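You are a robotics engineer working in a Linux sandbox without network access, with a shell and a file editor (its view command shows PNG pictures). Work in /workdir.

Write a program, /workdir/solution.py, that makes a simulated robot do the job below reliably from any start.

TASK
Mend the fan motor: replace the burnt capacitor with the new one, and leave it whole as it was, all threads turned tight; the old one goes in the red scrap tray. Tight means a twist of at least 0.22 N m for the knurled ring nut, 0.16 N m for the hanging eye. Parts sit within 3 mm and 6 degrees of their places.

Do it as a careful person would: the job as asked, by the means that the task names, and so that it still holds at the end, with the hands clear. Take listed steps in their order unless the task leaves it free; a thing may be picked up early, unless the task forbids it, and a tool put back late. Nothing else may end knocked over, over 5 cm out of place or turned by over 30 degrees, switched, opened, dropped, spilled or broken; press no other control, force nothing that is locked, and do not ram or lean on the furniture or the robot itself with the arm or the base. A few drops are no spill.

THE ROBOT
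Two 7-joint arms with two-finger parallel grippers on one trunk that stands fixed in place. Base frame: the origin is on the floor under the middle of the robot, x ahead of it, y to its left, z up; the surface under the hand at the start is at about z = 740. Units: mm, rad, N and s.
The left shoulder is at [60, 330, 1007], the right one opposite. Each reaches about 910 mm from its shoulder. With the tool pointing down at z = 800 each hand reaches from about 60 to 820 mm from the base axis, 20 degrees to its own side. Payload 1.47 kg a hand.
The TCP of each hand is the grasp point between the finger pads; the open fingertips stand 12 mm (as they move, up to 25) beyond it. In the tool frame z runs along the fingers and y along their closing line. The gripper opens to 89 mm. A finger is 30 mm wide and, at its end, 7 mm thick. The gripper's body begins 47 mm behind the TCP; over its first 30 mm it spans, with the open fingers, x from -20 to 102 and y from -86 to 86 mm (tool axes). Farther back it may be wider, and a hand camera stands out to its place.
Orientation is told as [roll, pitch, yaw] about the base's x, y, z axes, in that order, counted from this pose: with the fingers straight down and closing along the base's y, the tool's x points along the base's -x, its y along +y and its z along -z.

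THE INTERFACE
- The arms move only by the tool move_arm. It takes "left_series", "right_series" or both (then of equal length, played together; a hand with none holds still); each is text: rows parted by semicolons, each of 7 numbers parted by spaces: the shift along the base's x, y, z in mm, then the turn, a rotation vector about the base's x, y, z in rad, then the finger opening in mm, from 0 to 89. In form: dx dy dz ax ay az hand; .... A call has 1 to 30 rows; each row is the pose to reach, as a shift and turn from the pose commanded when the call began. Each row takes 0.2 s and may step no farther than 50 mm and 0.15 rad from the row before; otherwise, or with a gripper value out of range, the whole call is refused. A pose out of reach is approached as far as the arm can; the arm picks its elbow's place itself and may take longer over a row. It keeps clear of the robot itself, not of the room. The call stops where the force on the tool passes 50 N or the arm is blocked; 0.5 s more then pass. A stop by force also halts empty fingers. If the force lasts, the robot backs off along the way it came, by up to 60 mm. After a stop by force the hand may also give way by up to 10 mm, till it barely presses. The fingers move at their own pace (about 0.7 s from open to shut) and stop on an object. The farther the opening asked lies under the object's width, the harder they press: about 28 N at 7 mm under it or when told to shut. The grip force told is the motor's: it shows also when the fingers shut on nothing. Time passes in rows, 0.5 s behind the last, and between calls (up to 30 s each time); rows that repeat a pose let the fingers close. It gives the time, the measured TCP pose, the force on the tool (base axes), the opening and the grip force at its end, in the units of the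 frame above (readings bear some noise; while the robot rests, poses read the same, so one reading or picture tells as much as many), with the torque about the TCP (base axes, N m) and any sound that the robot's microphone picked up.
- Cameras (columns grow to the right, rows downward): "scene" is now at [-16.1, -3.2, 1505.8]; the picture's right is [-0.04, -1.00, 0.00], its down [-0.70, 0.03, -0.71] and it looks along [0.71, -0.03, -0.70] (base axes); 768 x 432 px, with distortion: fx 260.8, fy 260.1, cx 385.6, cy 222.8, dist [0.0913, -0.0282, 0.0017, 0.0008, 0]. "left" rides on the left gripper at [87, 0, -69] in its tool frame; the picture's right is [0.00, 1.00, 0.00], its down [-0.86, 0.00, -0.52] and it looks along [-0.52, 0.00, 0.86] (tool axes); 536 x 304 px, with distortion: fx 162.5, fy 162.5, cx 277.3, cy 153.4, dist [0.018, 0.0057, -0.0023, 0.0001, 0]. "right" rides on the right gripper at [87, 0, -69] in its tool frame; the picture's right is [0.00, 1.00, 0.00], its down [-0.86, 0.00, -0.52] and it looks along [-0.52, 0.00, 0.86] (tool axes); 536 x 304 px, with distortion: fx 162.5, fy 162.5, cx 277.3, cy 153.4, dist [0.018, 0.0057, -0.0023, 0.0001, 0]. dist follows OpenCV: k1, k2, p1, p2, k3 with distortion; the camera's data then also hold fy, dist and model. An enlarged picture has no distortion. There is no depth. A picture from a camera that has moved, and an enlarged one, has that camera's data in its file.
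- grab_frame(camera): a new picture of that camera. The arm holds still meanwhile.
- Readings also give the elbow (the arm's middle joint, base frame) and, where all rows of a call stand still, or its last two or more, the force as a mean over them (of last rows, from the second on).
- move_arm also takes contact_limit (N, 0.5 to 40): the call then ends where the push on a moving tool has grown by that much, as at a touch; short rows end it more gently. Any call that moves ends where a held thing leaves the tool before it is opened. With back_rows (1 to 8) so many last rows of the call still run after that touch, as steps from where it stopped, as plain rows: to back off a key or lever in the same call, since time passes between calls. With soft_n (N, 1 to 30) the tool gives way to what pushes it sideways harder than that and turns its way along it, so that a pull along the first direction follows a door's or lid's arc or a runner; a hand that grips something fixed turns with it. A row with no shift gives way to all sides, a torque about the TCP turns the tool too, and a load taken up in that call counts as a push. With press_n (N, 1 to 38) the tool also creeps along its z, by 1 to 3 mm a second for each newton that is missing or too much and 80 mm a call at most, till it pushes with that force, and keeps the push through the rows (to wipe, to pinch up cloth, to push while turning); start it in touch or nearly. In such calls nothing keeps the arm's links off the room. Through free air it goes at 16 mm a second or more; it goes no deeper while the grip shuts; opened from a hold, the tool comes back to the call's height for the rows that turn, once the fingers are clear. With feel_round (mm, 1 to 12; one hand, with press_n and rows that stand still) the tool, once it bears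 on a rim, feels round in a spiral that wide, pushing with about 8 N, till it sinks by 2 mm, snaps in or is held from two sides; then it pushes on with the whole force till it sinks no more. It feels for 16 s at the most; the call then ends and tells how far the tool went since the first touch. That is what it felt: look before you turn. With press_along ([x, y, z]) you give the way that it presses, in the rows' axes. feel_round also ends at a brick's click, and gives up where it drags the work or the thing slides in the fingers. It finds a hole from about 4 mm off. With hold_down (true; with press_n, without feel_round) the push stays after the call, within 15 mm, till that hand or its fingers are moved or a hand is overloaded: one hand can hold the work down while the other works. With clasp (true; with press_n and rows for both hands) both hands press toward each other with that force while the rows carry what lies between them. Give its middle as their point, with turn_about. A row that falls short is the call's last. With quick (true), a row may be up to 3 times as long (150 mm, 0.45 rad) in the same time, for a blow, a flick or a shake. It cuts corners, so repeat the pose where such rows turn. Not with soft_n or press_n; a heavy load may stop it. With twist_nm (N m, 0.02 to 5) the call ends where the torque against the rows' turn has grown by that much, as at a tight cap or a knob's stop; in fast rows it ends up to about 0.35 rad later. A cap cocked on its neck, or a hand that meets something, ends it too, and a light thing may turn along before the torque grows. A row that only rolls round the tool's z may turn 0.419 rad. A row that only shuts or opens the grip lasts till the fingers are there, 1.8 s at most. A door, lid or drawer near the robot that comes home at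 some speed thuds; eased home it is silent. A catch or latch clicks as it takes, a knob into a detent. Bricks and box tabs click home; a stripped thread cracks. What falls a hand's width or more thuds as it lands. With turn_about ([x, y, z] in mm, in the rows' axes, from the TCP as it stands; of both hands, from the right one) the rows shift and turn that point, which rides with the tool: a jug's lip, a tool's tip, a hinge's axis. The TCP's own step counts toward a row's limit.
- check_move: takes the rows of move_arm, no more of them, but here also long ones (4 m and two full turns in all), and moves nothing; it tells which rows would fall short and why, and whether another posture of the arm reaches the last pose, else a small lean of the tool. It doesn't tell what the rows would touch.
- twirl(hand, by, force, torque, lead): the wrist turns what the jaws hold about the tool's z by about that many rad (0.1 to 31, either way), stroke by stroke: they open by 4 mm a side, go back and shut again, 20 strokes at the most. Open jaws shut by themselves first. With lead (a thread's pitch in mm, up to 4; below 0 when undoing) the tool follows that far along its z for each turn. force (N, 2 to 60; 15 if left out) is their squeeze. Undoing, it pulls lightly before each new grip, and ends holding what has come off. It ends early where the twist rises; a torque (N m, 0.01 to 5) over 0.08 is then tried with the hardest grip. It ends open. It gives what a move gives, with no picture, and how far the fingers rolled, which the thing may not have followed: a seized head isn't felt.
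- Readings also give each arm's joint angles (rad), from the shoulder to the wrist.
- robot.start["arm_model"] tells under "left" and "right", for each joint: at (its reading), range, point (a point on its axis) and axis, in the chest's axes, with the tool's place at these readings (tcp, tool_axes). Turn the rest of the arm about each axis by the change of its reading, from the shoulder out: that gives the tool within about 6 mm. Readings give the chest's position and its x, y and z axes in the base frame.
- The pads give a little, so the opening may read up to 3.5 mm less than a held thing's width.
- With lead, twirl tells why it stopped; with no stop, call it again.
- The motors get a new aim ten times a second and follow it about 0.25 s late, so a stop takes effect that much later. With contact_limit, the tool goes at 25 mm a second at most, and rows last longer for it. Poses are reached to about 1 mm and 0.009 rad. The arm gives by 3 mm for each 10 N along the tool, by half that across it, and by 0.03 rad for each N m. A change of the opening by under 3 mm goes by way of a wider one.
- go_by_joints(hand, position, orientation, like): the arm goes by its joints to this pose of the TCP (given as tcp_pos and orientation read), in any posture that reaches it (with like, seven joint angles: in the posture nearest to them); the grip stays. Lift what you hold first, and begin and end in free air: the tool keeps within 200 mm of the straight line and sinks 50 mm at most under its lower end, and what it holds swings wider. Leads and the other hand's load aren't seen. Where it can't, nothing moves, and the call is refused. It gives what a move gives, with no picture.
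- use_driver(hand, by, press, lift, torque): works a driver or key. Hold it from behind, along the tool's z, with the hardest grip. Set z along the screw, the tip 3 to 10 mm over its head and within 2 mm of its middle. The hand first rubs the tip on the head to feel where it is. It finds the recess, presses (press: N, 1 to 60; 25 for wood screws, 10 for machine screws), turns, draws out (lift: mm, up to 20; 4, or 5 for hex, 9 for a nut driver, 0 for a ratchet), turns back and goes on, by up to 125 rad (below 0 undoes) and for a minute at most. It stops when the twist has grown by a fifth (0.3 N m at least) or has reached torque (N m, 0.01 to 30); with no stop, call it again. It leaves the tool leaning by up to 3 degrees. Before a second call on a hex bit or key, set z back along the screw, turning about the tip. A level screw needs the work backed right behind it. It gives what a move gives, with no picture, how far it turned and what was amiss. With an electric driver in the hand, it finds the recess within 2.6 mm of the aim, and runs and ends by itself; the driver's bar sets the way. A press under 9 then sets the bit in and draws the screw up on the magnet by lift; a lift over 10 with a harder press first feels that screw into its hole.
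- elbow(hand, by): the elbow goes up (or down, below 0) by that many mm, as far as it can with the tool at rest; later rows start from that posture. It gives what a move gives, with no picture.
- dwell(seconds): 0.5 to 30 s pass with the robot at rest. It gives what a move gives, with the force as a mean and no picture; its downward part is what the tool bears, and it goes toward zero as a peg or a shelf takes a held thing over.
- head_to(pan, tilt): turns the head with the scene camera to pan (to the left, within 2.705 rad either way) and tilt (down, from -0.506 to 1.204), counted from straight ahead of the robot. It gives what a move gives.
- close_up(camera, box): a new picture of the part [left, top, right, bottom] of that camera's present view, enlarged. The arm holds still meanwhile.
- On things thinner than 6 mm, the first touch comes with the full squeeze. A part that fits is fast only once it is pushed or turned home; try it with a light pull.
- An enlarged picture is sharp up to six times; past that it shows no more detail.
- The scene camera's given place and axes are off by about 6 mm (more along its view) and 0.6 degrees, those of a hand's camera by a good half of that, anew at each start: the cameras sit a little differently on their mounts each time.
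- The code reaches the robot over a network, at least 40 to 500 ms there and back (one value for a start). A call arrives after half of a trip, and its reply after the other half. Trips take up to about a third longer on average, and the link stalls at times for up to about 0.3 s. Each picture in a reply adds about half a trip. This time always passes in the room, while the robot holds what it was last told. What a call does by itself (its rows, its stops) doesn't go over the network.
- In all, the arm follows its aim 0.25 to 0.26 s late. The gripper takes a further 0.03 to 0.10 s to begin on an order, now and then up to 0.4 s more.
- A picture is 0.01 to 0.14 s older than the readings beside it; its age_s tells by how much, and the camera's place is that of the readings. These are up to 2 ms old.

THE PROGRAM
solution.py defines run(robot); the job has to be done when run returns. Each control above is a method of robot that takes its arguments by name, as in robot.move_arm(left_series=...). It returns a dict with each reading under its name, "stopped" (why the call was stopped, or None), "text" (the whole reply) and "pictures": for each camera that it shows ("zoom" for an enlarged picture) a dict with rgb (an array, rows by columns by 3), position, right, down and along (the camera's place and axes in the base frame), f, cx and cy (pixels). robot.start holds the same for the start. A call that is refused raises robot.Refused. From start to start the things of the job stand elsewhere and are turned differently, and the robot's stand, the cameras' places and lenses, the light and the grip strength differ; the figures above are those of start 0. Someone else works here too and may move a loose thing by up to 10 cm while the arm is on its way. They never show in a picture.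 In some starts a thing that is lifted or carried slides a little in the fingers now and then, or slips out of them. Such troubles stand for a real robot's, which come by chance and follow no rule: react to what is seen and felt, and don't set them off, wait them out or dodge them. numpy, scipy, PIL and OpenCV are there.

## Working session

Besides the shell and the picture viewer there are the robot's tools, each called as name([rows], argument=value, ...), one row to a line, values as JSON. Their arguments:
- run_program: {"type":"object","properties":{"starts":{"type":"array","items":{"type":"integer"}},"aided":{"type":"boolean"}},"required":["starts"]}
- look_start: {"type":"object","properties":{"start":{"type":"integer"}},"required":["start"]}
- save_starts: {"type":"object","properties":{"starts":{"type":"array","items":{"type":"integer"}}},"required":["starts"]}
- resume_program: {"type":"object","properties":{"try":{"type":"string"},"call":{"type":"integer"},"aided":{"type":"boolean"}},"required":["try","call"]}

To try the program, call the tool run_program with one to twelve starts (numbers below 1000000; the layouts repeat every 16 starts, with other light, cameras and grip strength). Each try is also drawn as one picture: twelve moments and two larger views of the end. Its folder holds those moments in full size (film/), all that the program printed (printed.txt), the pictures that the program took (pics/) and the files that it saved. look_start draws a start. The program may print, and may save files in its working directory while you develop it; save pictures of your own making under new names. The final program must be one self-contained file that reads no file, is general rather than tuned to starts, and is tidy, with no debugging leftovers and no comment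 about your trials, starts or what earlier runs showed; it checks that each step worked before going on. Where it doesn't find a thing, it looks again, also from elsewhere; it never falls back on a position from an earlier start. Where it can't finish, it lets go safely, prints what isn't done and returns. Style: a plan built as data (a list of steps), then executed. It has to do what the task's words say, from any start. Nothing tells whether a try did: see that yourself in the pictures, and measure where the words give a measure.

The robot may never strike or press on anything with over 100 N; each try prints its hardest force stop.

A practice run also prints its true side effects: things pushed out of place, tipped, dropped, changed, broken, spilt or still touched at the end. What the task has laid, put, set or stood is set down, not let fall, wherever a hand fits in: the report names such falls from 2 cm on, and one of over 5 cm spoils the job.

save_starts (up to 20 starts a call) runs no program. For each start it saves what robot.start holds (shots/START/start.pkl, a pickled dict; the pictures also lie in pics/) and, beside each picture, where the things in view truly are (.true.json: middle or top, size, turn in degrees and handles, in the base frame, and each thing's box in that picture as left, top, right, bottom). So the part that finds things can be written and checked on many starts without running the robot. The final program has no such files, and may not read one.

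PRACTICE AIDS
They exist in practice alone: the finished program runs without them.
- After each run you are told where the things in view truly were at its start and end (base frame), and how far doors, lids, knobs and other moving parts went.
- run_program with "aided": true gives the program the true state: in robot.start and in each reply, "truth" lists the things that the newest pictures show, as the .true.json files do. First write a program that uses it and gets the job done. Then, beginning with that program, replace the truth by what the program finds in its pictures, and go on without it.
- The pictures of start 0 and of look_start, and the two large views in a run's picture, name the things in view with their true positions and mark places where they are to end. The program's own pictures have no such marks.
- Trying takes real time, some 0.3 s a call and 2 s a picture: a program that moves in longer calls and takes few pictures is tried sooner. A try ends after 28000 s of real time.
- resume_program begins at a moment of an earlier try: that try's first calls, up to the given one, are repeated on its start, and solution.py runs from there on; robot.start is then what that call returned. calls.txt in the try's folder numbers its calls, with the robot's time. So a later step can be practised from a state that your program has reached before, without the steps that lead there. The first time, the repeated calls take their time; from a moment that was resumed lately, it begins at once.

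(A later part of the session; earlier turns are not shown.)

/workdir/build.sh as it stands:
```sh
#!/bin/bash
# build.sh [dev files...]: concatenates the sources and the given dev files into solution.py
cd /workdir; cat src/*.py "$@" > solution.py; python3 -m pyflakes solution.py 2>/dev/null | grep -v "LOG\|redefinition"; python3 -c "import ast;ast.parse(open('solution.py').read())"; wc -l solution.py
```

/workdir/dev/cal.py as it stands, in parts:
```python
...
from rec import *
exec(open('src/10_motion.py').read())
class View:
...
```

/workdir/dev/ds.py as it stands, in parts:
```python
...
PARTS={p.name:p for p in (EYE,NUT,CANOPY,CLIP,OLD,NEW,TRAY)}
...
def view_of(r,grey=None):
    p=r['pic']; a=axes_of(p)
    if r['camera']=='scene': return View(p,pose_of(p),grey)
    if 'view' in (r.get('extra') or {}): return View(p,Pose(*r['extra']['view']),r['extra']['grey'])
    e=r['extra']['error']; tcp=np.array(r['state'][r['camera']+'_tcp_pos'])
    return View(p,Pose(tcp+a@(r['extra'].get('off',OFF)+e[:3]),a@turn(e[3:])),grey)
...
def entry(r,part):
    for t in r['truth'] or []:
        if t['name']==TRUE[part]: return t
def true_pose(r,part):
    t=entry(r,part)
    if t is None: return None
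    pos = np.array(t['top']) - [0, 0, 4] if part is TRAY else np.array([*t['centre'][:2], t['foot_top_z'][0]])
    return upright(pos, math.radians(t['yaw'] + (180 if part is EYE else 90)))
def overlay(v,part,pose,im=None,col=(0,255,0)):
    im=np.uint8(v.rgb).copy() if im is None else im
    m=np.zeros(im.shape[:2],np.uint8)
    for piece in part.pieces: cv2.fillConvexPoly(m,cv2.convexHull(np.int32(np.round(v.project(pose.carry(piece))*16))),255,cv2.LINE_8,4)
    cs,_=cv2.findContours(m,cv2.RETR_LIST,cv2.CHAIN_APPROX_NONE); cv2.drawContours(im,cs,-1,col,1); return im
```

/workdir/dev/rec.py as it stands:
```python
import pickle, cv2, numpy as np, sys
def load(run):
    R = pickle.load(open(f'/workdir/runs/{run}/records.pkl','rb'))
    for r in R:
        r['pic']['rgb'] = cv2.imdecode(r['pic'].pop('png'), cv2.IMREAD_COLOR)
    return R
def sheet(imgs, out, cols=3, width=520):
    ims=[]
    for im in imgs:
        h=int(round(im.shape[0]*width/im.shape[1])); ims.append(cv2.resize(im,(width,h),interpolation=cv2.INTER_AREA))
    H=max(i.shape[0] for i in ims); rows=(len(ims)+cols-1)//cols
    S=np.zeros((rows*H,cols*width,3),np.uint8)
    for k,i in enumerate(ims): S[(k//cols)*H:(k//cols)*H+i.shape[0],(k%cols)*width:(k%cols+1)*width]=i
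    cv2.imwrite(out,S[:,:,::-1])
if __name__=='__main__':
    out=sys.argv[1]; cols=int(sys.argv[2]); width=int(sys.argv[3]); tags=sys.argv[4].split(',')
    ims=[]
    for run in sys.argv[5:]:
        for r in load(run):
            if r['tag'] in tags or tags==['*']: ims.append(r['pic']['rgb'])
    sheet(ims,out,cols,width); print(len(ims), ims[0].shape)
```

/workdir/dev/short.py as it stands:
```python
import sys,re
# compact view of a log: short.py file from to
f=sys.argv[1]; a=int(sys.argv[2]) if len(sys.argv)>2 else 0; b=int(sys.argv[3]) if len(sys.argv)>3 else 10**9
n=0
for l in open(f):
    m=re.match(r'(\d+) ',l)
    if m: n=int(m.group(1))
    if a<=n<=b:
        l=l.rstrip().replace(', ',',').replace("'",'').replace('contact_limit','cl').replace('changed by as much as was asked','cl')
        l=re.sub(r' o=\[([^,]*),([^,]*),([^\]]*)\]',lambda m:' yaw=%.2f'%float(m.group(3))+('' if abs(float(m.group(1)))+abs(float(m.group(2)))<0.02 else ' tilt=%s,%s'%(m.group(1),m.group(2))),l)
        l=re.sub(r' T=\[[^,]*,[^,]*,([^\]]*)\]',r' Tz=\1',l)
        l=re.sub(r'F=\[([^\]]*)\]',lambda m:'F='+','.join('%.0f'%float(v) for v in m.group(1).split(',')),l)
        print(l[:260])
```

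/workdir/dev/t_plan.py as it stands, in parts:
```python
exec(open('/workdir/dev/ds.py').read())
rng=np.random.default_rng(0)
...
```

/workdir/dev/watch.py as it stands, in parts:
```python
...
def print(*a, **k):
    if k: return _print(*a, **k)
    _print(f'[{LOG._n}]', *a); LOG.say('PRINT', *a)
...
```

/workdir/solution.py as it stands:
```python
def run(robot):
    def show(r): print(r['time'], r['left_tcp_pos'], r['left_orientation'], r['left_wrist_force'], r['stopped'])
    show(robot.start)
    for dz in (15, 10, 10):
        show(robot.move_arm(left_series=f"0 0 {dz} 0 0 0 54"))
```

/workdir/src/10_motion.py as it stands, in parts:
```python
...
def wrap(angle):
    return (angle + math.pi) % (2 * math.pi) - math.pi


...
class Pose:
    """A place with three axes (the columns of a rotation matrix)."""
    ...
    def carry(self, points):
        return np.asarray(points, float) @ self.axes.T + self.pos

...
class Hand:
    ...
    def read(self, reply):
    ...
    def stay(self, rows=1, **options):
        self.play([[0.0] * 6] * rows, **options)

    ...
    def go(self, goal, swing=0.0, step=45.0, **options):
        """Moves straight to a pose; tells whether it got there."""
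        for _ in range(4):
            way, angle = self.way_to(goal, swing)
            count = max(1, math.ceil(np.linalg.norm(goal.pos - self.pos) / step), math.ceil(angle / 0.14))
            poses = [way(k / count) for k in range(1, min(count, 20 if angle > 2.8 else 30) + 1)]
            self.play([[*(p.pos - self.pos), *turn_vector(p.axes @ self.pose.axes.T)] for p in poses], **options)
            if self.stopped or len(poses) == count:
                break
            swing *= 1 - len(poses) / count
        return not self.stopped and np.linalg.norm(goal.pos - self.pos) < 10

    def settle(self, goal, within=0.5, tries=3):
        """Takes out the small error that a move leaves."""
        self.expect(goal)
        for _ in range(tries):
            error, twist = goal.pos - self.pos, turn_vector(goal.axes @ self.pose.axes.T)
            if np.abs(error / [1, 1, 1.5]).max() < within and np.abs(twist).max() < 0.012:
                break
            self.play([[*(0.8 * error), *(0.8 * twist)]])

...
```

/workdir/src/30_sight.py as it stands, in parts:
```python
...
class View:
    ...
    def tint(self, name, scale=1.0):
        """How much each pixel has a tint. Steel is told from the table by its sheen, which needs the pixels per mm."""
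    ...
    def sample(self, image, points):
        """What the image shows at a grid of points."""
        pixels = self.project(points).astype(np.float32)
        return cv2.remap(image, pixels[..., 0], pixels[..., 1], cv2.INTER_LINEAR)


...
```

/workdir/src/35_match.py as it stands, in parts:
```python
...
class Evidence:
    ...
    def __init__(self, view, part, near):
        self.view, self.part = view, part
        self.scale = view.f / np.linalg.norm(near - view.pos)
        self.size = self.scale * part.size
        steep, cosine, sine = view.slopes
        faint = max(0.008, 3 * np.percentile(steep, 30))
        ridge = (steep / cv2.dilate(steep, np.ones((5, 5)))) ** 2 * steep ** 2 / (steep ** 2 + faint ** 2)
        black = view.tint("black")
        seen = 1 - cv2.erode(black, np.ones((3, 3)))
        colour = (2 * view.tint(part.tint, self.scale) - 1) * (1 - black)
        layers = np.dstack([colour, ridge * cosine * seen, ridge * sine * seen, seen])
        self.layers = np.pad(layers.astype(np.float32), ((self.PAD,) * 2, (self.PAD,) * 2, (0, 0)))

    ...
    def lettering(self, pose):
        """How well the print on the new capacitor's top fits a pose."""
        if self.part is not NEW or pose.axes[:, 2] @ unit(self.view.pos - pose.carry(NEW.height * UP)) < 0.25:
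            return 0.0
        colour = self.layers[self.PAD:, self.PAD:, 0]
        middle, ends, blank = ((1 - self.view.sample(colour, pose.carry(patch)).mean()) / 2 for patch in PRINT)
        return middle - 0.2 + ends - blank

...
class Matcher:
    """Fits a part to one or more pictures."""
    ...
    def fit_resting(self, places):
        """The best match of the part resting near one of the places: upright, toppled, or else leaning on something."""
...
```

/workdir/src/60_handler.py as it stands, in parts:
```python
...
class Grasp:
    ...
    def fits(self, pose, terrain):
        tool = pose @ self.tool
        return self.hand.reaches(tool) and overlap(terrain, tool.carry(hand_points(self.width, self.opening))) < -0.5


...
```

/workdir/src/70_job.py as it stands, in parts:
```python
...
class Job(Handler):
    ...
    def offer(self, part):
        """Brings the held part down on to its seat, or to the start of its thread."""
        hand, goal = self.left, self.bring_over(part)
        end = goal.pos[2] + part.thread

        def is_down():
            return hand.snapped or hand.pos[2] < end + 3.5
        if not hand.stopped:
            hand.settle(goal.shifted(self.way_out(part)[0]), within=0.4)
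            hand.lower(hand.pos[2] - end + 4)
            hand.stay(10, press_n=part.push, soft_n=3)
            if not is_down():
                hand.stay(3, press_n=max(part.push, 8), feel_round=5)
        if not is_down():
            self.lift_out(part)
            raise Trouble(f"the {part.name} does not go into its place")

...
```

```bash
cd /workdir; python3 dev/short.py runs/016_start16/log.txt | grep -A3 "press_n: 18" | cut -c1-200 | head -30; python3 dev/short.py runs/019_start2/log.txt 277 279; python3 dev/short.py runs/019_start2/log.txt 326 345
```

```text
277 t=555.4 l [6: 0 0 0 0 0 0 8]{press_n: 18.0} p=[571.1,47.5,858.6] yaw=0.00 F=-6,4,17 Tz=-0.02 op=8.1 j7=-2.58
278 t=556.5 l [2: 0 0 20 0 0 0 8] p=[570.3,47.8,865.9] yaw=-0.00 F=0,-0,-0 Tz=0.03 op=8.1 j7=-2.58
   # TOP new capacitor -0.5 snapped True
   # ===== mount clip
279 t=557.9 l [2: 0 0 87.3 0 0 0 89] p=[571.5,52.9,955.1] yaw=-0.00 F=1,1,0 Tz=0.0 op=89.0 j7=-2.60
326 t=645.0 l [6: 1.27 -0.0373 -30 -0 -0 0 0]{cl: 5} p=[575.5,63.4,972.3] yaw=2.62 F=-0,-1,0 Tz=0.0 op=40.4 j7=-0.03
327 t=647.6 l [8: 25.8 -14.5 -37.1 -0 -0 0 0]{cl: 5} p=[601.4,48.7,935.5] yaw=2.62 F=-0,0,-0 Tz=-0.01 op=40.4 j7=-0.02
328 t=650.2 l [22: -0 -0 -54.3 0 0 0 0]{cl: 4.0} p=[601.0,49.4,917.4] yaw=2.62 F=-0,2,-1 Tz=-0.02 op=40.4 j7=-0.02 STOP row 10 cl; the
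329 t=653.0 l [10: 0 0 0 0 0 0 0]{press_n: 5.0,soft_n: 3} p=[600.9,49.3,902.5] yaw=2.62 F=-2,2,-0 Tz=0.01 op=40.4 j7=-0.02
330 t=671.3 l [3: 0 0 0 0 0 0 0]{press_n: 8,feel_round: 5} p=[600.5,51.1,884.2] yaw=2.61 tilt=0.01,0.028 F=-2,-0,8 Tz=0.03 op=40.4 j7=-0.04  [the left tool went since the first touch: [-0.9,1.7,-1.2]]
   # OFFERED canopy [0.7,0.4,-1.0]
331 t=672.9 l [1: 0 0 0 0 0 0 58] p=[600.3,51.2,884.0] yaw=2.61 tilt=0.01,0.028 F=-0,0,0 Tz=-0.01 op=57.7 j7=-0.04
332 t=674.2 l [3: -0.0974 -1.63 34.4 0.0228 0.0191 -0.0001 58] p=[599.4,52.1,911.5] yaw=2.62 F=1,-1,-0 Tz=-0.03 op=57.7 j7=-0.02
333 t=675.3 l [1: 0 0 0 0 0 0 22] p=[599.4,51.9,912.6] yaw=2.62 F=0,0,-0 Tz=0.03 op=21.7 j7=-0.02
334 t=676.2 l [1: 0.642 -1.86 4.63 -0.0048 -0.0019 -0.0066 22] p=[600.4,49.8,916.5] yaw=2.61 F=0,-1,-1 Tz=0.03 op=21.7 j7=-0.03
335 t=677.2 l [1: -0.158 -0.184 1.51 -0.0041 -0.0022 0.0022 22] p=[600.0,50.2,917.6] yaw=2.61 F=0,-0,-0 Tz=0.0 op=21.7 j7=-0.03
336 t=679.7 l [10: -0 -0 -24 0 0 0 22]{cl: 4.0} p=[601.7,48.8,903.1] yaw=2.61 F=1,-1,1 Tz=0.02 op=21.7 j7=-0.03 STOP row 9 cl; the c
337 t=681.6 l [6: 0 0 0 0 0 0 22]{press_n: 5.0} p=[601.8,48.6,903.0] yaw=2.61 F=-0,0,6 Tz=0.02 op=22.3 j7=-0.03
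338 t=682.8 l [2: 0 0 20 0 0 0 22] p=[599.7,49.6,919.9] yaw=2.61 F=1,-0,0 Tz=0.01 op=21.7 j7=-0.03
   # TOP canopy -0.4 snapped False
   # ===== mount ring nut
339 t=684.3 l [1: 0 0 33.6 0 0 0 89] p=[598.6,49.1,952.7] yaw=2.62 F=0,0,-0 Tz=0.02 op=88.9 j7=-0.02
340 t=685.4 l [2: -8.75 41.1 0.638 0.0007 0.0011 -0.227 89] p=[591.9,90.1,952.9] yaw=2.39 F=-1,-0,0 Tz=-0.01 op=88.9 j7=-0.30
341 t=687.5 l [7: -41.5 162 -137 0.0034 -0.0031 -0.882 89] p=[549.9,253.9,815.5] yaw=1.50 F=-0,-0,-0 Tz=0.01 op=88.9 j7=-1.44
342 close_up  {camera: left,box: [204,105,350,188]}
343 t=691.0 l [12: -1.72 -4.51 0.5 -0.0006 0.004 1.6 89] p=[549.3,247.6,816.5] yaw=3.11 F=-0,-0,0 Tz=-0.01 op=88.9 j7=0.10
344 close_up  {camera: left,box: [204,107,347,188]}
   # FIT ring nut 2 views [550.6,249.6,740.1] tilt 0 levels [740.0] score 2.09 o 0.85 f 0.84 GOOD ERR [-0.4,-0.4,0.1] yaw 5 true tilt 0 at [551.0,250.0,746.0] cpu 1.1
   # PICK ring nut left tool [0.0,0.0,25.7] lean 0.00 width 36 tipping 0.00
345 t=694.0 l [1: 1.27 2.04 -21.9 0.0049 -0.0042 -0.0053 52] p=[550.3,249.3,795.6] yaw=3.11 F=0,0,0 Tz=0.01 op=51.3 j7=0.10
```

```bash
cd /workdir; python3 - <<'EOF'
p='src/10_motion.py'; s=open(p).read()
old=s[s.index("            if self.stopped or len(poses) == count:"):s.index("    def settle(self")]
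new='''            if self.stopped or len(poses) == count and np.linalg.norm(goal.pos - self.pos) < 8:
                return not self.stopped
            swing *= 1 - len(poses) / count
        return False

'''
s=s.replace(old,new)
open(p,'w').write(s)
p='src/70_job.py'; s=open(p).read()
s=s.replace('''            hand.stay(10, press_n=part.push, soft_n=3)
            if not is_down():
''','''            for _ in range(4):
                height = hand.pos[2]
                hand.stay(10, press_n=part.push, soft_n=3)
                if is_down() or hand.pos[2] > height - 3:
                    break
            if not is_down():
''')
open(p,'w').write(s)
EOF
cat > dev/fits.py <<'EOF'
# fits.py out cols filter runs...: overlays of the logged fits
exec(open('/workdir/dev/ds.py').read())
ims=[]
for run in sys.argv[4:]:
    R=load(run)
    for i,r in enumerate(R):
        e=r.get('extra') or {}
        if 'part' in e and eval(sys.argv[3]):
            part=PARTS[e['part']]
            for q in R[i-e['n']+1:i+1]:
                v=view_of(q); im=overlay(v,part,Pose(*e['pose']))
                t=true_pose(q,part)
                if t and not entry(q,part).get('tilt'): overlay(v,part,t,im,(255,0,255))
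                cv2.putText(im,f"{run[4:]} {q['n']} {q['camera']}",(5,20),0,0.6,(255,255,0),2); ims.append(im)
sheet(ims,sys.argv[1],int(sys.argv[2]),480); print(len(ims))
EOF
python3 dev/fits.py /tmp/a.png 4 "r['camera']=='right'" 019_start2 019_start3 019_start14 019_start9; grep -h "1 views" runs/019_*/log.txt | cut -c6-170
```

```text
15
FIT burnt capacitor 1 views [496.5, 3.2, 740.2] tilt 0 levels [740.0] score 1.81 o 0.89 f 0.72 GOOD ERR [-2.5, -4.8, 0.2] yaw -0 true tilt 0 at [499.0, 8.0, 754.0] c
FIT scrap tray 1 views [677.4, -161.5, 740.2] tilt 0 levels [740.0] score 1.42 o 0.71 f 0.61 GOOD ERR [-2.6, -1.5, 0.2] yaw -0 cpu 1.3
FIT burnt capacitor 1 views [677.9, -164.6, 744.2] tilt 0 levels [744.0] score 2.13 o 0.81 f 0.86 GOOD ERR [-4.1, -1.6, 0.2] yaw -0 true tilt 0 at [682.0, -163.0, 75
FIT new capacitor 1 views [748.2, 47.0, 740.2] tilt 0 levels [740.0] score 2.94 o 1.20 f 0.72 GOOD ERR [-0.8, -4.0, 0.2] yaw 0 true tilt 0 at [749.0, 51.0, 754.0] cp
FIT new capacitor 1 views [679.5, -117.8, 740.1] tilt 0 levels [740.0] score 1.69 o 0.44 f 0.50 BAD ERR [-5.5, -4.8, 0.1] yaw -180 true tilt 0 at [685.0, -113.0, 754
FIT new capacitor 1 views [680.5, -118.9, 740.1] tilt 0 levels [740.0] score 1.64 o 0.43 f 0.52 BAD ERR [-4.5, -5.9, 0.1] yaw -179 true tilt 0 at [685.0, -113.0, 754
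FIT new capacitor 1 views [684.0, -113.7, 740.1] tilt 0 levels [740.0] score 1.16 o 0.44 f 0.62 GOOD ERR [-1.0, -0.7, 0.1] yaw 1 true tilt 0 at [685.0, -113.0, 754.0
FIT new capacitor 1 views [358.0, -165.7, 749.1] tilt 90 levels [740.0] score 2.00 o 0.65 f 0.68 GOOD ERR [1.2, -1.7, -4.9] yaw 0 true tilt 0 at [356.0, -150.0, 754.
FIT scrap tray 1 views [729.9, -260.2, 740.2] tilt 0 levels [740.0] score 2.02 o 0.72 f 0.70 GOOD ERR [-0.1, -0.2, 0.2] yaw 0 cpu 1.3
FIT burnt capacitor 1 views [419.4, 54.9, 740.2] tilt 0 levels [740.0] score 1.83 o 0.83 f 0.81 GOOD ERR [-0.6, -0.1, 0.2] yaw 0 true tilt 0 at [420.0, 55.0, 754.0] 
FIT scrap tray 1 views [729.8, -258.4, 740.2] tilt 0 levels [740.0] score 2.09 o 0.66 f 0.75 GOOD ERR [-0.2, 1.6, 0.2] yaw -0 cpu 1.6
FIT burnt capacitor 1 views [736.9, -257.5, 744.2] tilt 0 levels [744.0] score 1.97 o 0.77 f 0.84 GOOD ERR [-0.1, 0.5, 0.2] yaw -0 true tilt 0 at [737.0, -258.0, 758
FIT burnt capacitor 1 views [582.8, -5.2, 740.2] tilt 0 levels [740.0] score 1.39 o 0.62 f 0.79 GOOD ERR [2.8, 4.8, 0.2] yaw -0 true tilt 0 at [580.0, -10.0, 754.0] 
FIT scrap tray 1 views [691.5, -160.7, 740.2] tilt 0 levels [740.0] score 1.52 o 0.55 f 0.71 GOOD ERR [11.5, -0.7, 0.2] yaw -1 cpu 1.2
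FIT burnt capacitor 1 views [693.9, -158.3, 744.2] tilt 0 levels [744.0] score 1.36 o 0.57 f 0.77 GOOD ERR [4.9, 2.7, 0.2] yaw -1 true tilt 0 at [689.0, -161.0, 758.
```

View /tmp/a.png

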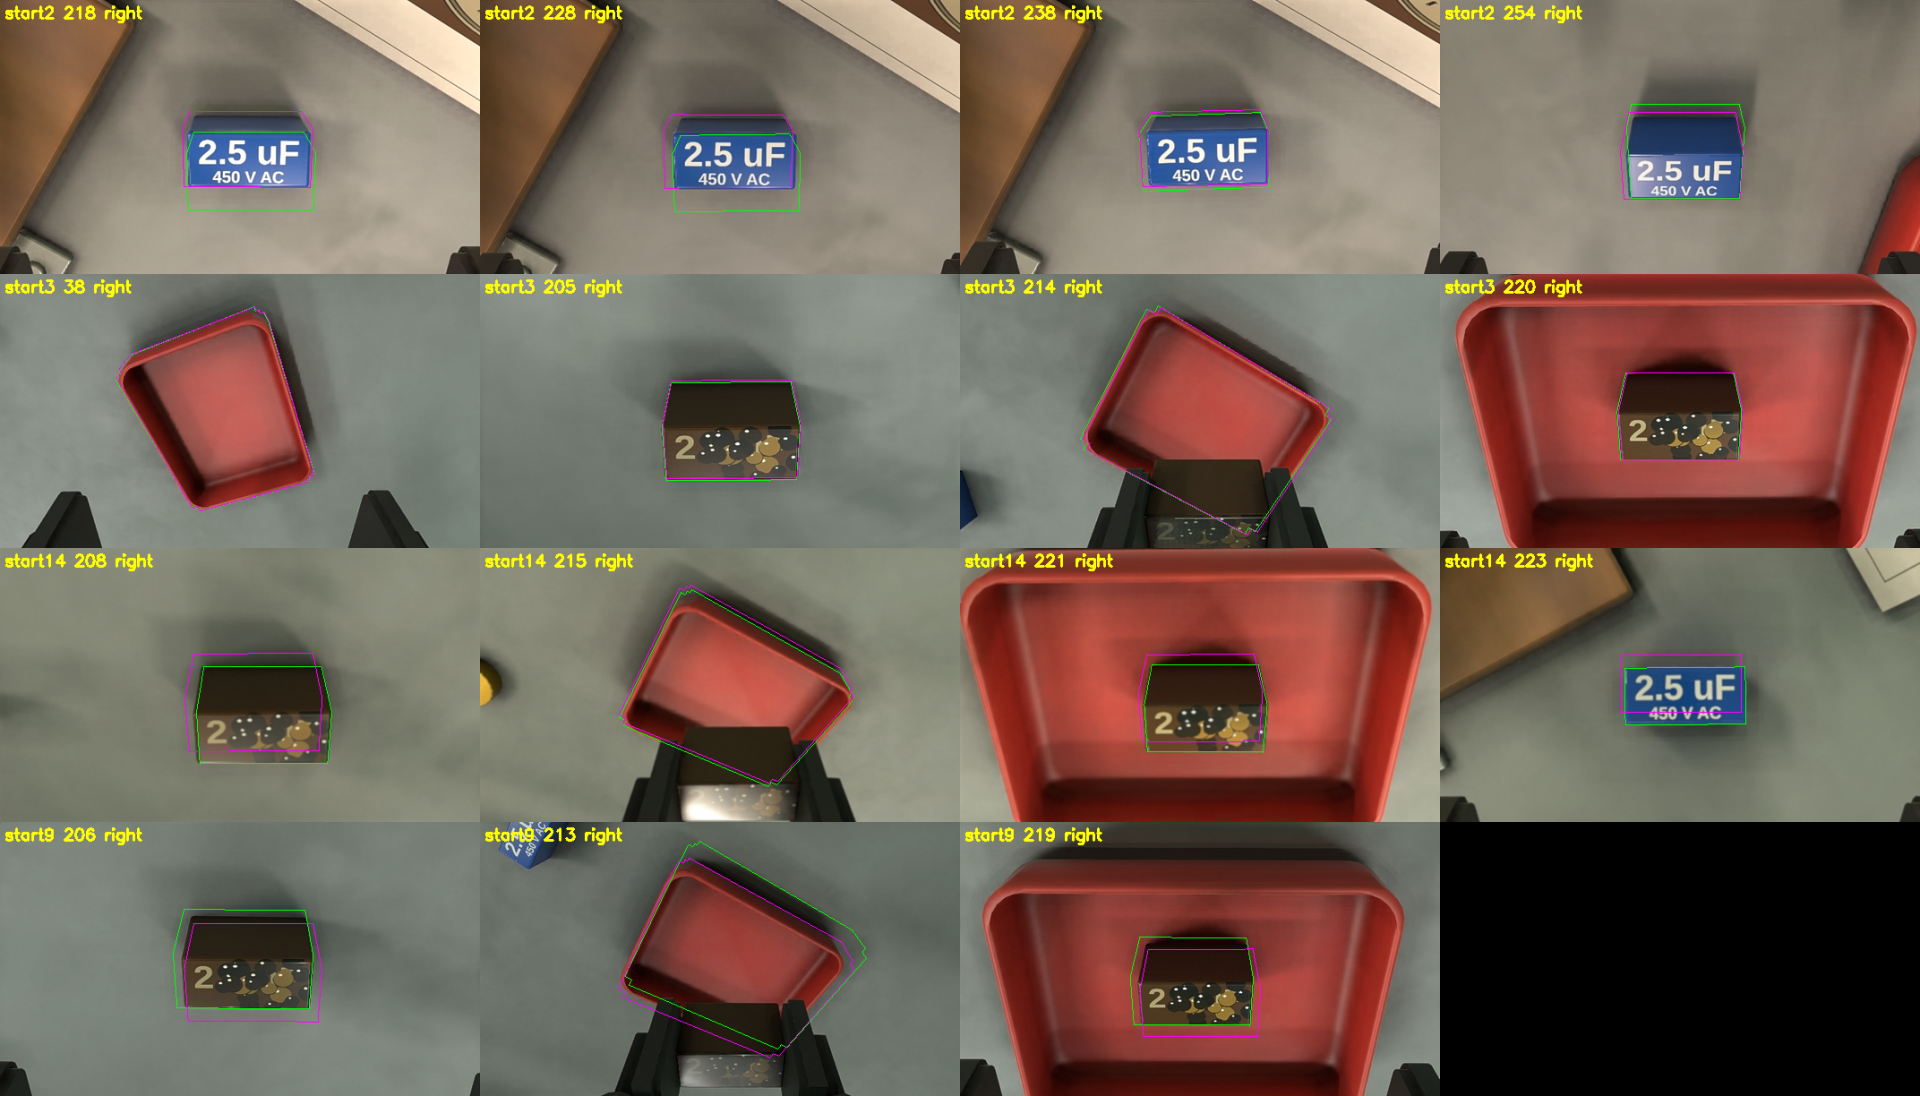

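```bash
cd /workdir; python3 - <<'EOF'
p='src/35_match.py'; s=open(p).read()
s=s.replace('''        colour = (2 * view.tint(part.tint, self.scale) - 1) * (1 - black)
''','''        tint = view.tint(part.tint, self.scale)
        self.print = np.zeros_like(tint)
        if part is NEW:
            self.print = cv2.morphologyEx(tint, cv2.MORPH_BLACKHAT, np.ones((2 * round(2.5 * self.scale) + 1,) * 2))
        colour = (2 * (tint + self.print) - 1) * (1 - black)
''')
s=s.replace('''        colour = self.layers[self.PAD:, self.PAD:, 0]
        middle, ends, blank = ((1 - self.view.sample(colour, pose.carry(patch)).mean()) / 2 for patch in PRINT)
''','''        middle, ends, blank = (self.view.sample(self.print, pose.carry(patch)).mean() for patch in PRINT)
''')
open(p,'w').write(s)
EOF
cat dev/t_fit.py; cat > dev/refit.py <<'EOF'
# refit.py filter runs...: repeats the logged fits with the present sources
exec(open('/workdir/dev/ds.py').read())
from multiprocessing import Pool
def one(run):
    R=load(run); out=[]
    for i,r in enumerate(R):
        e=r.get('extra') or {}
        if 'part' in e and eval(sys.argv[1]):
            part=PARTS[e['part']]; views=[view_of(q) for q in R[i-e['n']+1:i+1]][::-1]
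            m=Matcher(views,part,np.array(e['places'][0])+part.middle).fit_resting(e['places'])
            t=entry(r,part); T=true_pose(r,part)
            err='absent' if not t else f"{np.round(m.pose.carry(part.middle)-(t['centre'] if part is not TRAY else T.carry(part.middle)),1)} yaw {math.degrees(wrap((m.pose.yaw-T.yaw)*2*math.pi/part.period)*part.period/2/math.pi):.0f} truetilt {t.get('tilt')}"
            out.append(f"{run} {r['n']} {part.name[:7]} {r['camera'][0]} s {m.score:.2f} o {m.outline:.2f} f {m.fill:.2f} {'' if m.good else 'BAD'} tilt {math.degrees(math.acos(np.clip(m.pose.axes[2,2],-1,1))):.0f} {err}")
    return out
with Pool(4) as p:
    for o in p.map(one,sys.argv[2:]): print(*o,sep='\n')
EOF
nproc; OMP_NUM_THREADS=1 python3 dev/refit.py "e['part']=='new capacitor'" 018_start2 019_start2 019_start3 019_start14 019_start9
```

```text
PARTIAL=1
exec(open('/workdir/dev/ds.py').read())
import collections
rng=np.random.default_rng(0)
ims=[]
def grey_of(R,cam):
    for r in R:
        if r['camera']==cam and r['tag'].startswith('rest') and 'burnt' not in r['tag'] and 'tray' not in r['tag']:
            c=r['pic']['rgb'][::6,::6].reshape(-1,3).astype(np.float32); c=c[(np.ptp(c,axis=1)<.25*c.max(1))&(c.max(1)>55)]; return np.median(c,0)
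    for r in R:
        if r['camera']==cam and r['tag'].startswith(('rest','held')):
            c=r['pic']['rgb'][:150:6,::6].reshape(-1,3).astype(np.float32); c=c[(np.ptp(c,axis=1)<.25*c.max(1))&(c.max(1)>55)]; return np.median(c,0)
RUNS=[r.split('/')[-2] for r in sorted(glob.glob('/workdir/runs/01[56]_*/records.pkl'))]
if __name__=='__main__':
  out=collections.defaultdict(list)
  for run in RUNS:
    R=load(run)
    for r in R:
        if not r['tag'].startswith('rest'): continue
        part=PARTS[r['tag'][5:]]
        if sys.argv[1:] and not any(a in part.name for a in sys.argv[1:]): continue
        v=view_of(r,grey_of(R,r['camera'])); T=true_pose(r,part); g0=g=Pose(*r['extra']['guess'])
        g=upright([*(g.pos[:2]+rng.uniform(-8,8,2)),g.pos[2]],g.yaw+rng.uniform(-.3,.3))
        t=time.time()
        m=Matcher([v],part,g.pos).fit([g.spun(a) for a in np.arange(0,part.period-0.01,math.pi/12)],16)
        dy=wrap((m.pose.yaw-T.yaw)*2*math.pi/part.period)*part.period/2/math.pi
        e=(m.pose.pos-T.pos)@tool_of(r).axes; e0=(g0.pos-T.pos)@tool_of(r).axes
        out[part.name,r['camera']].append([*e[:2],math.degrees(dy),*e0[:2],m.score,m.outline,m.fill,time.time()-t])
        if np.abs(e[:2]).max()>(1.6 if r['camera']=='left' else 6) or not m.good:
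            print(run,r['camera'][0],part.name,np.round(out[part.name,r['camera']][-1],2)); ims.append(overlay(v,part,m.pose))
  for k in sorted(out):
      a=np.array(out[k]); a=a[np.abs(a[:,0])<20]; print('%-16s'%k[0],k[1][0],len(a),'mean',np.round(a[:,:5].mean(0),1),'sd',np.round(a[:,:5].std(0),1),'min',np.round(a[:,5:8].min(0),2),'max',np.round(a[:,5:].max(0),2))
  if ims: sheet(ims,'/tmp/a.png',5,380)
2
018_start2 42 new cap l s 2.73 o 0.84 f 0.90  tilt 0 [-0.5  0.1  0.1] yaw 0 truetilt 0
018_start2 231 new cap l s 2.98 o 0.95 f 0.96  tilt 0 [-0.4  0.2  0.1] yaw -0 truetilt 0
018_start2 235 new cap l s 2.40 o 0.74 f 0.91  tilt 0 [-1.6 -0.3  0.1] yaw -0 truetilt 0
018_start2 239 new cap l s 2.13 o 0.65 f 0.87  tilt 0 [-2.1 -2.6  0.1] yaw -0 truetilt 0
018_start2 243 new cap l s 2.30 o 0.70 f 0.90  tilt 0 [-0.9  0.3  0.1] yaw 0 truetilt 0
018_start2 247 new cap l s 3.06 o 1.00 f 0.96  tilt 0 [-0.2  0.8  0.1] yaw 0 truetilt 0
018_start2 251 new cap l s 3.01 o 0.97 f 0.96  tilt 0 [-0.3  0.5  0.1] yaw -0 truetilt 0
019_start2 35 new cap l s 3.02 o 0.80 f 0.93  tilt 0 [-0.4  0.2  0.1] yaw -0 truetilt 0
019_start2 218 new cap r s 1.70 o 0.50 f 0.78  tilt 0 [-1.5 -0.3  0.1] yaw 0 truetilt 0
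019_start2 224 new cap l s 2.73 o 0.89 f 0.90  tilt 0 [0.5 0.5 0.1] yaw 0 truetilt 0
019_start2 228 new cap r s 1.70 o 0.45 f 0.80  tilt 0 [-0.5 -1.6  0.1] yaw 1 truetilt 0
019_start2 234 new cap l s 2.45 o 0.65 f 0.86  tilt 0 [ 0.1 -0.2  0.1] yaw -1 truetilt 0
019_start2 238 new cap r s 1.65 o 0.44 f 0.80  tilt 0 [-0.9 -0.7  0.1] yaw 1 truetilt 0
019_start2 254 new cap r s 1.74 o 0.61 f 0.75  tilt 0 [-0.1 -2.   0.1] yaw -0 truetilt 0
019_start2 259 new cap l s 2.25 o 0.73 f 0.85  tilt 0 [-0.6 -0.4  0.1] yaw -0 truetilt 0
019_start3 35 new cap l s 2.21 o 0.58 f 0.91  tilt 0 [-0.7 -0.5  0.2] yaw -0 truetilt 0
019_start3 225 new cap l s 2.32 o 0.69 f 0.90  tilt 0 [-0.8 -0.6  0.2] yaw 0 truetilt 0
019_start3 240 new cap l s 1.26 o 0.60 f 0.73  tilt 0 [ 0.4 -0.6  0.2] yaw -1 truetilt 0
019_start14 34 new cap l s 2.93 o 0.80 f 0.92  tilt 0 [-0.1 -0.5  0.2] yaw 0 truetilt 0
019_start14 223 new cap r s 3.55 o 1.20 f 0.99  tilt 0 [-0.7 -4.   0.2] yaw 0 truetilt 0
019_start14 240 new cap l s 2.70 o 0.63 f 0.94  tilt 0 [ 0.3 -0.3  0.2] yaw -0 truetilt 0
019_start9 34 new cap l s 2.54 o 0.62 f 0.92  tilt 0 [ 0.5 -0.6  0.2] yaw 1 truetilt 0
019_start9 225 new cap l s 2.67 o 0.82 f 0.94  tilt 0 [ 0.2 -0.2  0.2] yaw 0 truetilt 0
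019_start9 240 new cap l s 2.68 o 0.66 f 0.95  tilt 0 [ 0.3 -0.7  0.2] yaw 0 truetilt 0
```

```bash
cd /workdir; ./build.sh dev/watch.py dev/log.py
```

```text
1609 solution.py
```

run_program(starts=[32,33,36,37,38,39,40,42,43,44,45,47], aided=true)

```text
start 32: the program ran to its end; ended at 385 s after 221 calls; force stops 0; side effects: none; picture: runs/022_start32/film.png
truly, at the start (base frame, mm): canopy middle [700.0, 150.0, 840.0], turned -90.0 degrees; new capacitor middle [556.0, 76.0, 754.0], turned -96.0 degrees; knurled ring nut middle [700.0, 150.0, 884.0], turned -90.0 degrees; hanging eye middle [700.0, 150.0, 920.0], turned -90.0 degrees; fan scrap tray top [730.0, -210.0, 744.0], turned -90.0 degrees
truly, at the end (base frame, mm): canopy middle [483.0, 326.0, 778.0], turned -61.0 degrees; new capacitor middle [556.0, 76.0, 754.0], turned -96.0 degrees; retaining clip middle [564.0, -40.0, 756.0], turned -60.0 degrees; knurled ring nut middle [678.0, 355.0, 746.0], turned 117.0 degrees; hanging eye middle [519.0, 183.0, 766.0], turned -72.0 degrees; burnt capacitor middle [581.0, 154.0, 749.0], turned -89.0 degrees; fan scrap tray top [730.0, -210.0, 744.0], turned -90.0 degrees
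[214] Trouble: the burnt capacitor slipped out of the fingers.
    raise ZeroDivisionError(
        "Weights sum to zero, can't be normalized")
ZeroDivisionError: Weights sum to zero, can't be normalized

start 33: the program ran to its end; ended at 814 s after 485 calls; force stops 0; side effects: none; picture: runs/022_start33/film.png
truly, at the start (base frame, mm): canopy middle [600.0, 150.0, 840.0], turned -90.0 degrees; new capacitor middle [496.0, -126.0, 754.0], turned -133.0 degrees; knurled ring nut middle [600.0, 150.0, 884.0], turned -90.0 degrees; hanging eye middle [600.0, 150.0, 920.0], turned -90.0 degrees; fan scrap tray top [642.0, -92.0, 744.0], turned 92.0 degrees
truly, at the end (base frame, mm): canopy middle [601.0, 150.0, 840.0], turned -90.0 degrees; new capacitor middle [569.0, 150.0, 820.0], turned -90.0 degrees; knurled ring nut middle [600.0, 150.0, 884.0], turned -166.0 degrees; hanging eye middle [600.0, 150.0, 920.0], turned 94.0 degrees; burnt capacitor middle [657.0, -91.0, 758.0], turned -89.0 degrees; fan scrap tray top [642.0, -92.0, 744.0], turned 92.0 degrees
[485] The fan motor is mended.

start 36: the program ran to its end; ended at 3591 s after 1443 calls; force stops 0; side effects: none; picture: runs/022_start36/film.png
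truly, at the start (base frame, mm): canopy middle [600.0, 250.0, 840.0], turned -90.0 degrees; new capacitor middle [600.0, 50.0, 754.0], turned 164.0 degrees; knurled ring nut middle [600.0, 250.0, 884.0], turned -90.0 degrees; hanging eye middle [600.0, 250.0, 920.0], turned -90.0 degrees; fan scrap tray top [560.0, -54.0, 744.0], turned -180.0 degrees
truly, at the end (base frame, mm): canopy middle [373.0, 391.0, 778.0], turned -90.0 degrees; new capacitor middle [569.0, 250.0, 820.0], turned -90.0 degrees; retaining clip middle [404.0, 135.0, 756.0], turned -60.0 degrees; knurled ring nut middle [595.0, 455.0, 746.0], turned 113.0 degrees; hanging eye middle [405.0, 248.0, 766.0], turned -61.0 degrees; burnt capacitor middle [560.0, -53.0, 758.0], turned -1.0 degrees; fan scrap tray top [560.0, -54.0, 744.0], turned -180.0 degrees
[422] Trouble: the fingers cannot get at the clip.
[592] Trouble: the fingers cannot get at the clip.
[762] Trouble: the fingers cannot get at the clip.
[932] Trouble: the fingers cannot get at the clip.
[1102] Trouble: the fingers cannot get at the clip.
[1272] Trouble: the fingers cannot get at the clip.
[1442] Trouble: the fingers cannot get at the clip.
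[1443] Not done: push on the clip; put on the canopy; screw on the ring nut and tighten it; screw on the hanging eye and tighten it.

start 37: the program ran to its end; ended at 840 s after 490 calls; force stops 0; side effects: none; picture: runs/022_start37/film.png
truly, at the start (base frame, mm): canopy middle [600.0, 200.0, 840.0], turned -90.0 degrees; new capacitor middle [480.0, 43.0, 754.0], turned 42.0 degrees; knurled ring nut middle [600.0, 200.0, 884.0], turned -90.0 degrees; hanging eye middle [600.0, 200.0, 920.0], turned -90.0 degrees; fan scrap tray top [630.0, -160.0, 744.0], turned -90.0 degrees
truly, at the end (base frame, mm): canopy middle [601.0, 200.0, 840.0], turned -90.0 degrees; new capacitor middle [569.0, 200.0, 820.0], turned -90.0 degrees; knurled ring nut middle [600.0, 200.0, 884.0], turned -151.0 degrees; hanging eye middle [600.0, 200.0, 920.0], turned 94.0 degrees; burnt capacitor middle [641.0, -160.0, 758.0], turned -90.0 degrees; fan scrap tray top [630.0, -160.0, 744.0], turned -90.0 degrees
[490] The fan motor is mended.

start 38: the program ran to its end; ended at 1228 s after 588 calls; force stops 0; side effects: none; picture: runs/022_start38/film.png
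truly, at the start (base frame, mm): canopy middle [650.0, 250.0, 840.0], turned -90.0 degrees; new capacitor middle [451.0, 196.0, 754.0], turned -114.0 degrees; knurled ring nut middle [650.0, 250.0, 884.0], turned -90.0 degrees; hanging eye middle [650.0, 250.0, 920.0], turned -90.0 degrees; fan scrap tray top [654.0, 11.0, 744.0], turned -126.0 degrees
truly, at the end (base frame, mm): canopy middle [651.0, 250.0, 840.0], turned -90.0 degrees; new capacitor middle [619.0, 250.0, 820.0], turned -89.0 degrees; knurled ring nut middle [650.0, 250.0, 884.0], turned -167.0 degrees; hanging eye middle [650.0, 250.0, 920.0], turned 92.0 degrees; burnt capacitor middle [652.0, 14.0, 758.0], turned 54.0 degrees; fan scrap tray top [654.0, 11.0, 744.0], turned -126.0 degrees
[588] The fan motor is mended.

start 39: the program ran to its end; ended at 1231 s after 563 calls; force stops 0; side effects: none; picture: runs/022_start39/film.png
truly, at the start (base frame, mm): canopy middle [600.0, 200.0, 840.0], turned -90.0 degrees; new capacitor middle [390.0, 156.0, 754.0], turned -159.0 degrees; knurled ring nut middle [600.0, 200.0, 884.0], turned -90.0 degrees; hanging eye middle [600.0, 200.0, 920.0], turned -90.0 degrees; fan scrap tray top [630.0, -160.0, 744.0], turned -90.0 degrees; red scrap tray middle [630.0, -160.0, 755.0], turned -90.0 degrees
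truly, at the end (base frame, mm): canopy middle [601.0, 200.0, 840.0], turned -90.0 degrees; new capacitor middle [569.0, 200.0, 820.0], turned -90.0 degrees; knurled ring nut middle [600.0, 200.0, 884.0], turned 120.0 degrees; hanging eye middle [600.0, 200.0, 920.0], turned 95.0 degrees; burnt capacitor middle [629.0, -161.0, 758.0], turned -91.0 degrees; fan scrap tray top [630.0, -160.0, 744.0], turned -90.0 degrees
[147] Trouble: the ring nut slipped out of the fingers.
[455] Trouble: the hanging eye does not go into its place.
[471] Trouble: the hanging eye slipped out of the fingers.
[563] The fan motor is mended.

start 40: the program ran to its end; ended at 787 s after 463 calls; force stops 0; side effects: none; picture: runs/022_start40/film.png
truly, at the start (base frame, mm): canopy middle [600.0, 150.0, 840.0], turned -90.0 degrees; new capacitor middle [675.0, -12.0, 754.0], turned -18.0 degrees; knurled ring nut middle [600.0, 150.0, 884.0], turned -90.0 degrees; hanging eye middle [600.0, 150.0, 920.0], turned -90.0 degrees; fan scrap tray top [630.0, -210.0, 744.0], turned -90.0 degrees
truly, at the end (base frame, mm): canopy middle [601.0, 150.0, 840.0], turned -90.0 degrees; new capacitor middle [569.0, 150.0, 820.0], turned -90.0 degrees; knurled ring nut middle [600.0, 150.0, 884.0], turned -167.0 degrees; hanging eye middle [600.0, 150.0, 920.0], turned 89.0 degrees; burnt capacitor middle [634.0, -209.0, 758.0], turned -90.0 degrees; fan scrap tray top [630.0, -210.0, 744.0], turned -90.0 degrees
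[463] The fan motor is mended.

start 42: the program ran to its end; ended at 797 s after 463 calls; force stops 0; side effects: none; picture: runs/022_start42/film.png
truly, at the start (base frame, mm): canopy middle [700.0, 300.0, 840.0], turned -90.0 degrees; new capacitor middle [583.0, 229.0, 754.0], turned -73.0 degrees; knurled ring nut middle [700.0, 300.0, 884.0], turned -90.0 degrees; hanging eye middle [700.0, 300.0, 920.0], turned -90.0 degrees; fan scrap tray top [569.0, 72.0, 744.0], turned 140.0 degrees; red scrap tray middle [569.0, 72.0, 755.0], turned 140.0 degrees
truly, at the end (base frame, mm): canopy middle [701.0, 300.0, 840.0], turned -90.0 degrees; new capacitor middle [669.0, 300.0, 820.0], turned -90.0 degrees; knurled ring nut middle [700.0, 300.0, 884.0], turned -168.0 degrees; hanging eye middle [700.0, 300.0, 920.0], turned 93.0 degrees; burnt capacitor middle [571.0, 71.0, 758.0], turned -40.0 degrees; fan scrap tray top [569.0, 72.0, 744.0], turned 140.0 degrees
[463] The fan motor is mended.

start 43: the program ran to its end; ended at 3012 s after 1290 calls; force stops 0; side effects: none; picture: runs/022_start43/film.png
truly, at the start (base frame, mm): canopy middle [600.0, 250.0, 840.0], turned -90.0 degrees; new capacitor middle [464.0, 359.0, 754.0], turned 61.0 degrees; knurled ring nut middle [600.0, 250.0, 884.0], turned -90.0 degrees; hanging eye middle [600.0, 250.0, 920.0], turned -90.0 degrees; fan scrap tray top [630.0, -110.0, 744.0], turned -90.0 degrees
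truly, at the end (base frame, mm): canopy middle [565.0, 506.0, 778.0], turned -60.0 degrees; new capacitor middle [569.0, 250.0, 820.0], turned -90.0 degrees; retaining clip middle [546.0, 40.0, 756.0], turned -60.0 degrees; knurled ring nut middle [423.0, 154.0, 746.0], turned 54.0 degrees; hanging eye middle [420.0, 252.0, 766.0], turned -63.0 degrees; burnt capacitor middle [642.0, -108.0, 758.0], turned 92.0 degrees; fan scrap tray top [630.0, -110.0, 744.0], turned -90.0 degrees
[399] Trouble: the fingers cannot get at the clip.
[549] Trouble: the fingers cannot get at the clip.
[689] Trouble: the fingers cannot get at the clip.
[839] Trouble: the fingers cannot get at the clip.
[989] Trouble: the fingers cannot get at the clip.
[1149] Trouble: the fingers cannot get at the clip.
[1289] Trouble: the fingers cannot get at the clip.
[1290] Not done: push on the clip; put on the canopy; screw on the ring nut and tighten it; screw on the hanging eye and tighten it.

start 44: the program ran to its end; ended at 1094 s after 562 calls; force stops 0; side effects: none; picture: runs/022_start44/film.png
truly, at the start (base frame, mm): canopy middle [700.0, 150.0, 840.0], turned -90.0 degrees; new capacitor middle [720.0, -40.0, 754.0], turned 133.0 degrees; knurled ring nut middle [700.0, 150.0, 884.0], turned -90.0 degrees; hanging eye middle [700.0, 150.0, 920.0], turned -90.0 degrees; fan scrap tray top [730.0, -210.0, 744.0], turned -90.0 degrees
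truly, at the end (base frame, mm): canopy middle [701.0, 150.0, 840.0], turned -90.0 degrees; new capacitor middle [669.0, 150.0, 820.0], turned -90.0 degrees; knurled ring nut middle [700.0, 150.0, 884.0], turned -161.0 degrees; hanging eye middle [700.0, 150.0, 920.0], turned -91.0 degrees; burnt capacitor middle [735.0, -213.0, 758.0], turned -90.0 degrees; fan scrap tray top [730.0, -210.0, 744.0], turned -90.0 degrees
[274] Trouble: the clip slipped out of the fingers.
[469] Trouble: the hanging eye does not go into its place.
[562] The fan motor is mended.

start 45: the program ran to its end; ended at 861 s after 507 calls; force stops 0; side effects: none; picture: runs/022_start45/film.png
truly, at the start (base frame, mm): canopy middle [650.0, 100.0, 840.0], turned -90.0 degrees; new capacitor middle [486.0, -32.0, 754.0], turned -58.0 degrees; knurled ring nut middle [650.0, 100.0, 884.0], turned -90.0 degrees; hanging eye middle [650.0, 100.0, 920.0], turned -90.0 degrees; fan scrap tray top [680.0, -260.0, 744.0], turned -90.0 degrees
truly, at the end (base frame, mm): canopy middle [651.0, 100.0, 840.0], turned -63.0 degrees; new capacitor middle [619.0, 100.0, 820.0], turned -90.0 degrees; knurled ring nut middle [650.0, 100.0, 884.0], turned 162.0 degrees; hanging eye middle [650.0, 100.0, 920.0], turned 91.0 degrees; burnt capacitor middle [692.0, -265.0, 758.0], turned -90.0 degrees; fan scrap tray top [680.0, -260.0, 744.0], turned -90.0 degrees
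[298] Trouble: the fingers met something at the canopy.
[507] The fan motor is mended.

start 47: the program ran to its end; ended at 1240 s after 635 calls; force stops 0; side effects: none; picture: runs/022_start47/film.png
truly, at the start (base frame, mm): canopy middle [650.0, 150.0, 840.0], turned -90.0 degrees; new capacitor middle [711.0, -26.0, 754.0], turned -177.0 degrees; knurled ring nut middle [650.0, 150.0, 884.0], turned -90.0 degrees; hanging eye middle [650.0, 150.0, 920.0], turned -90.0 degrees; fan scrap tray top [611.0, -168.0, 744.0], turned -179.0 degrees
truly, at the end (base frame, mm): canopy middle [651.0, 150.0, 840.0], turned -90.0 degrees; new capacitor middle [619.0, 150.0, 820.0], turned -91.0 degrees; knurled ring nut middle [650.0, 150.0, 884.0], turned -166.0 degrees; hanging eye middle [650.0, 150.0, 920.0], turned 93.0 degrees; burnt capacitor middle [618.0, -173.0, 758.0], turned -179.0 degrees; fan scrap tray top [611.0, -168.0, 744.0], turned -179.0 degrees
[528] Trouble: the ring nut is not tight.
[635] The fan motor is mended.
```

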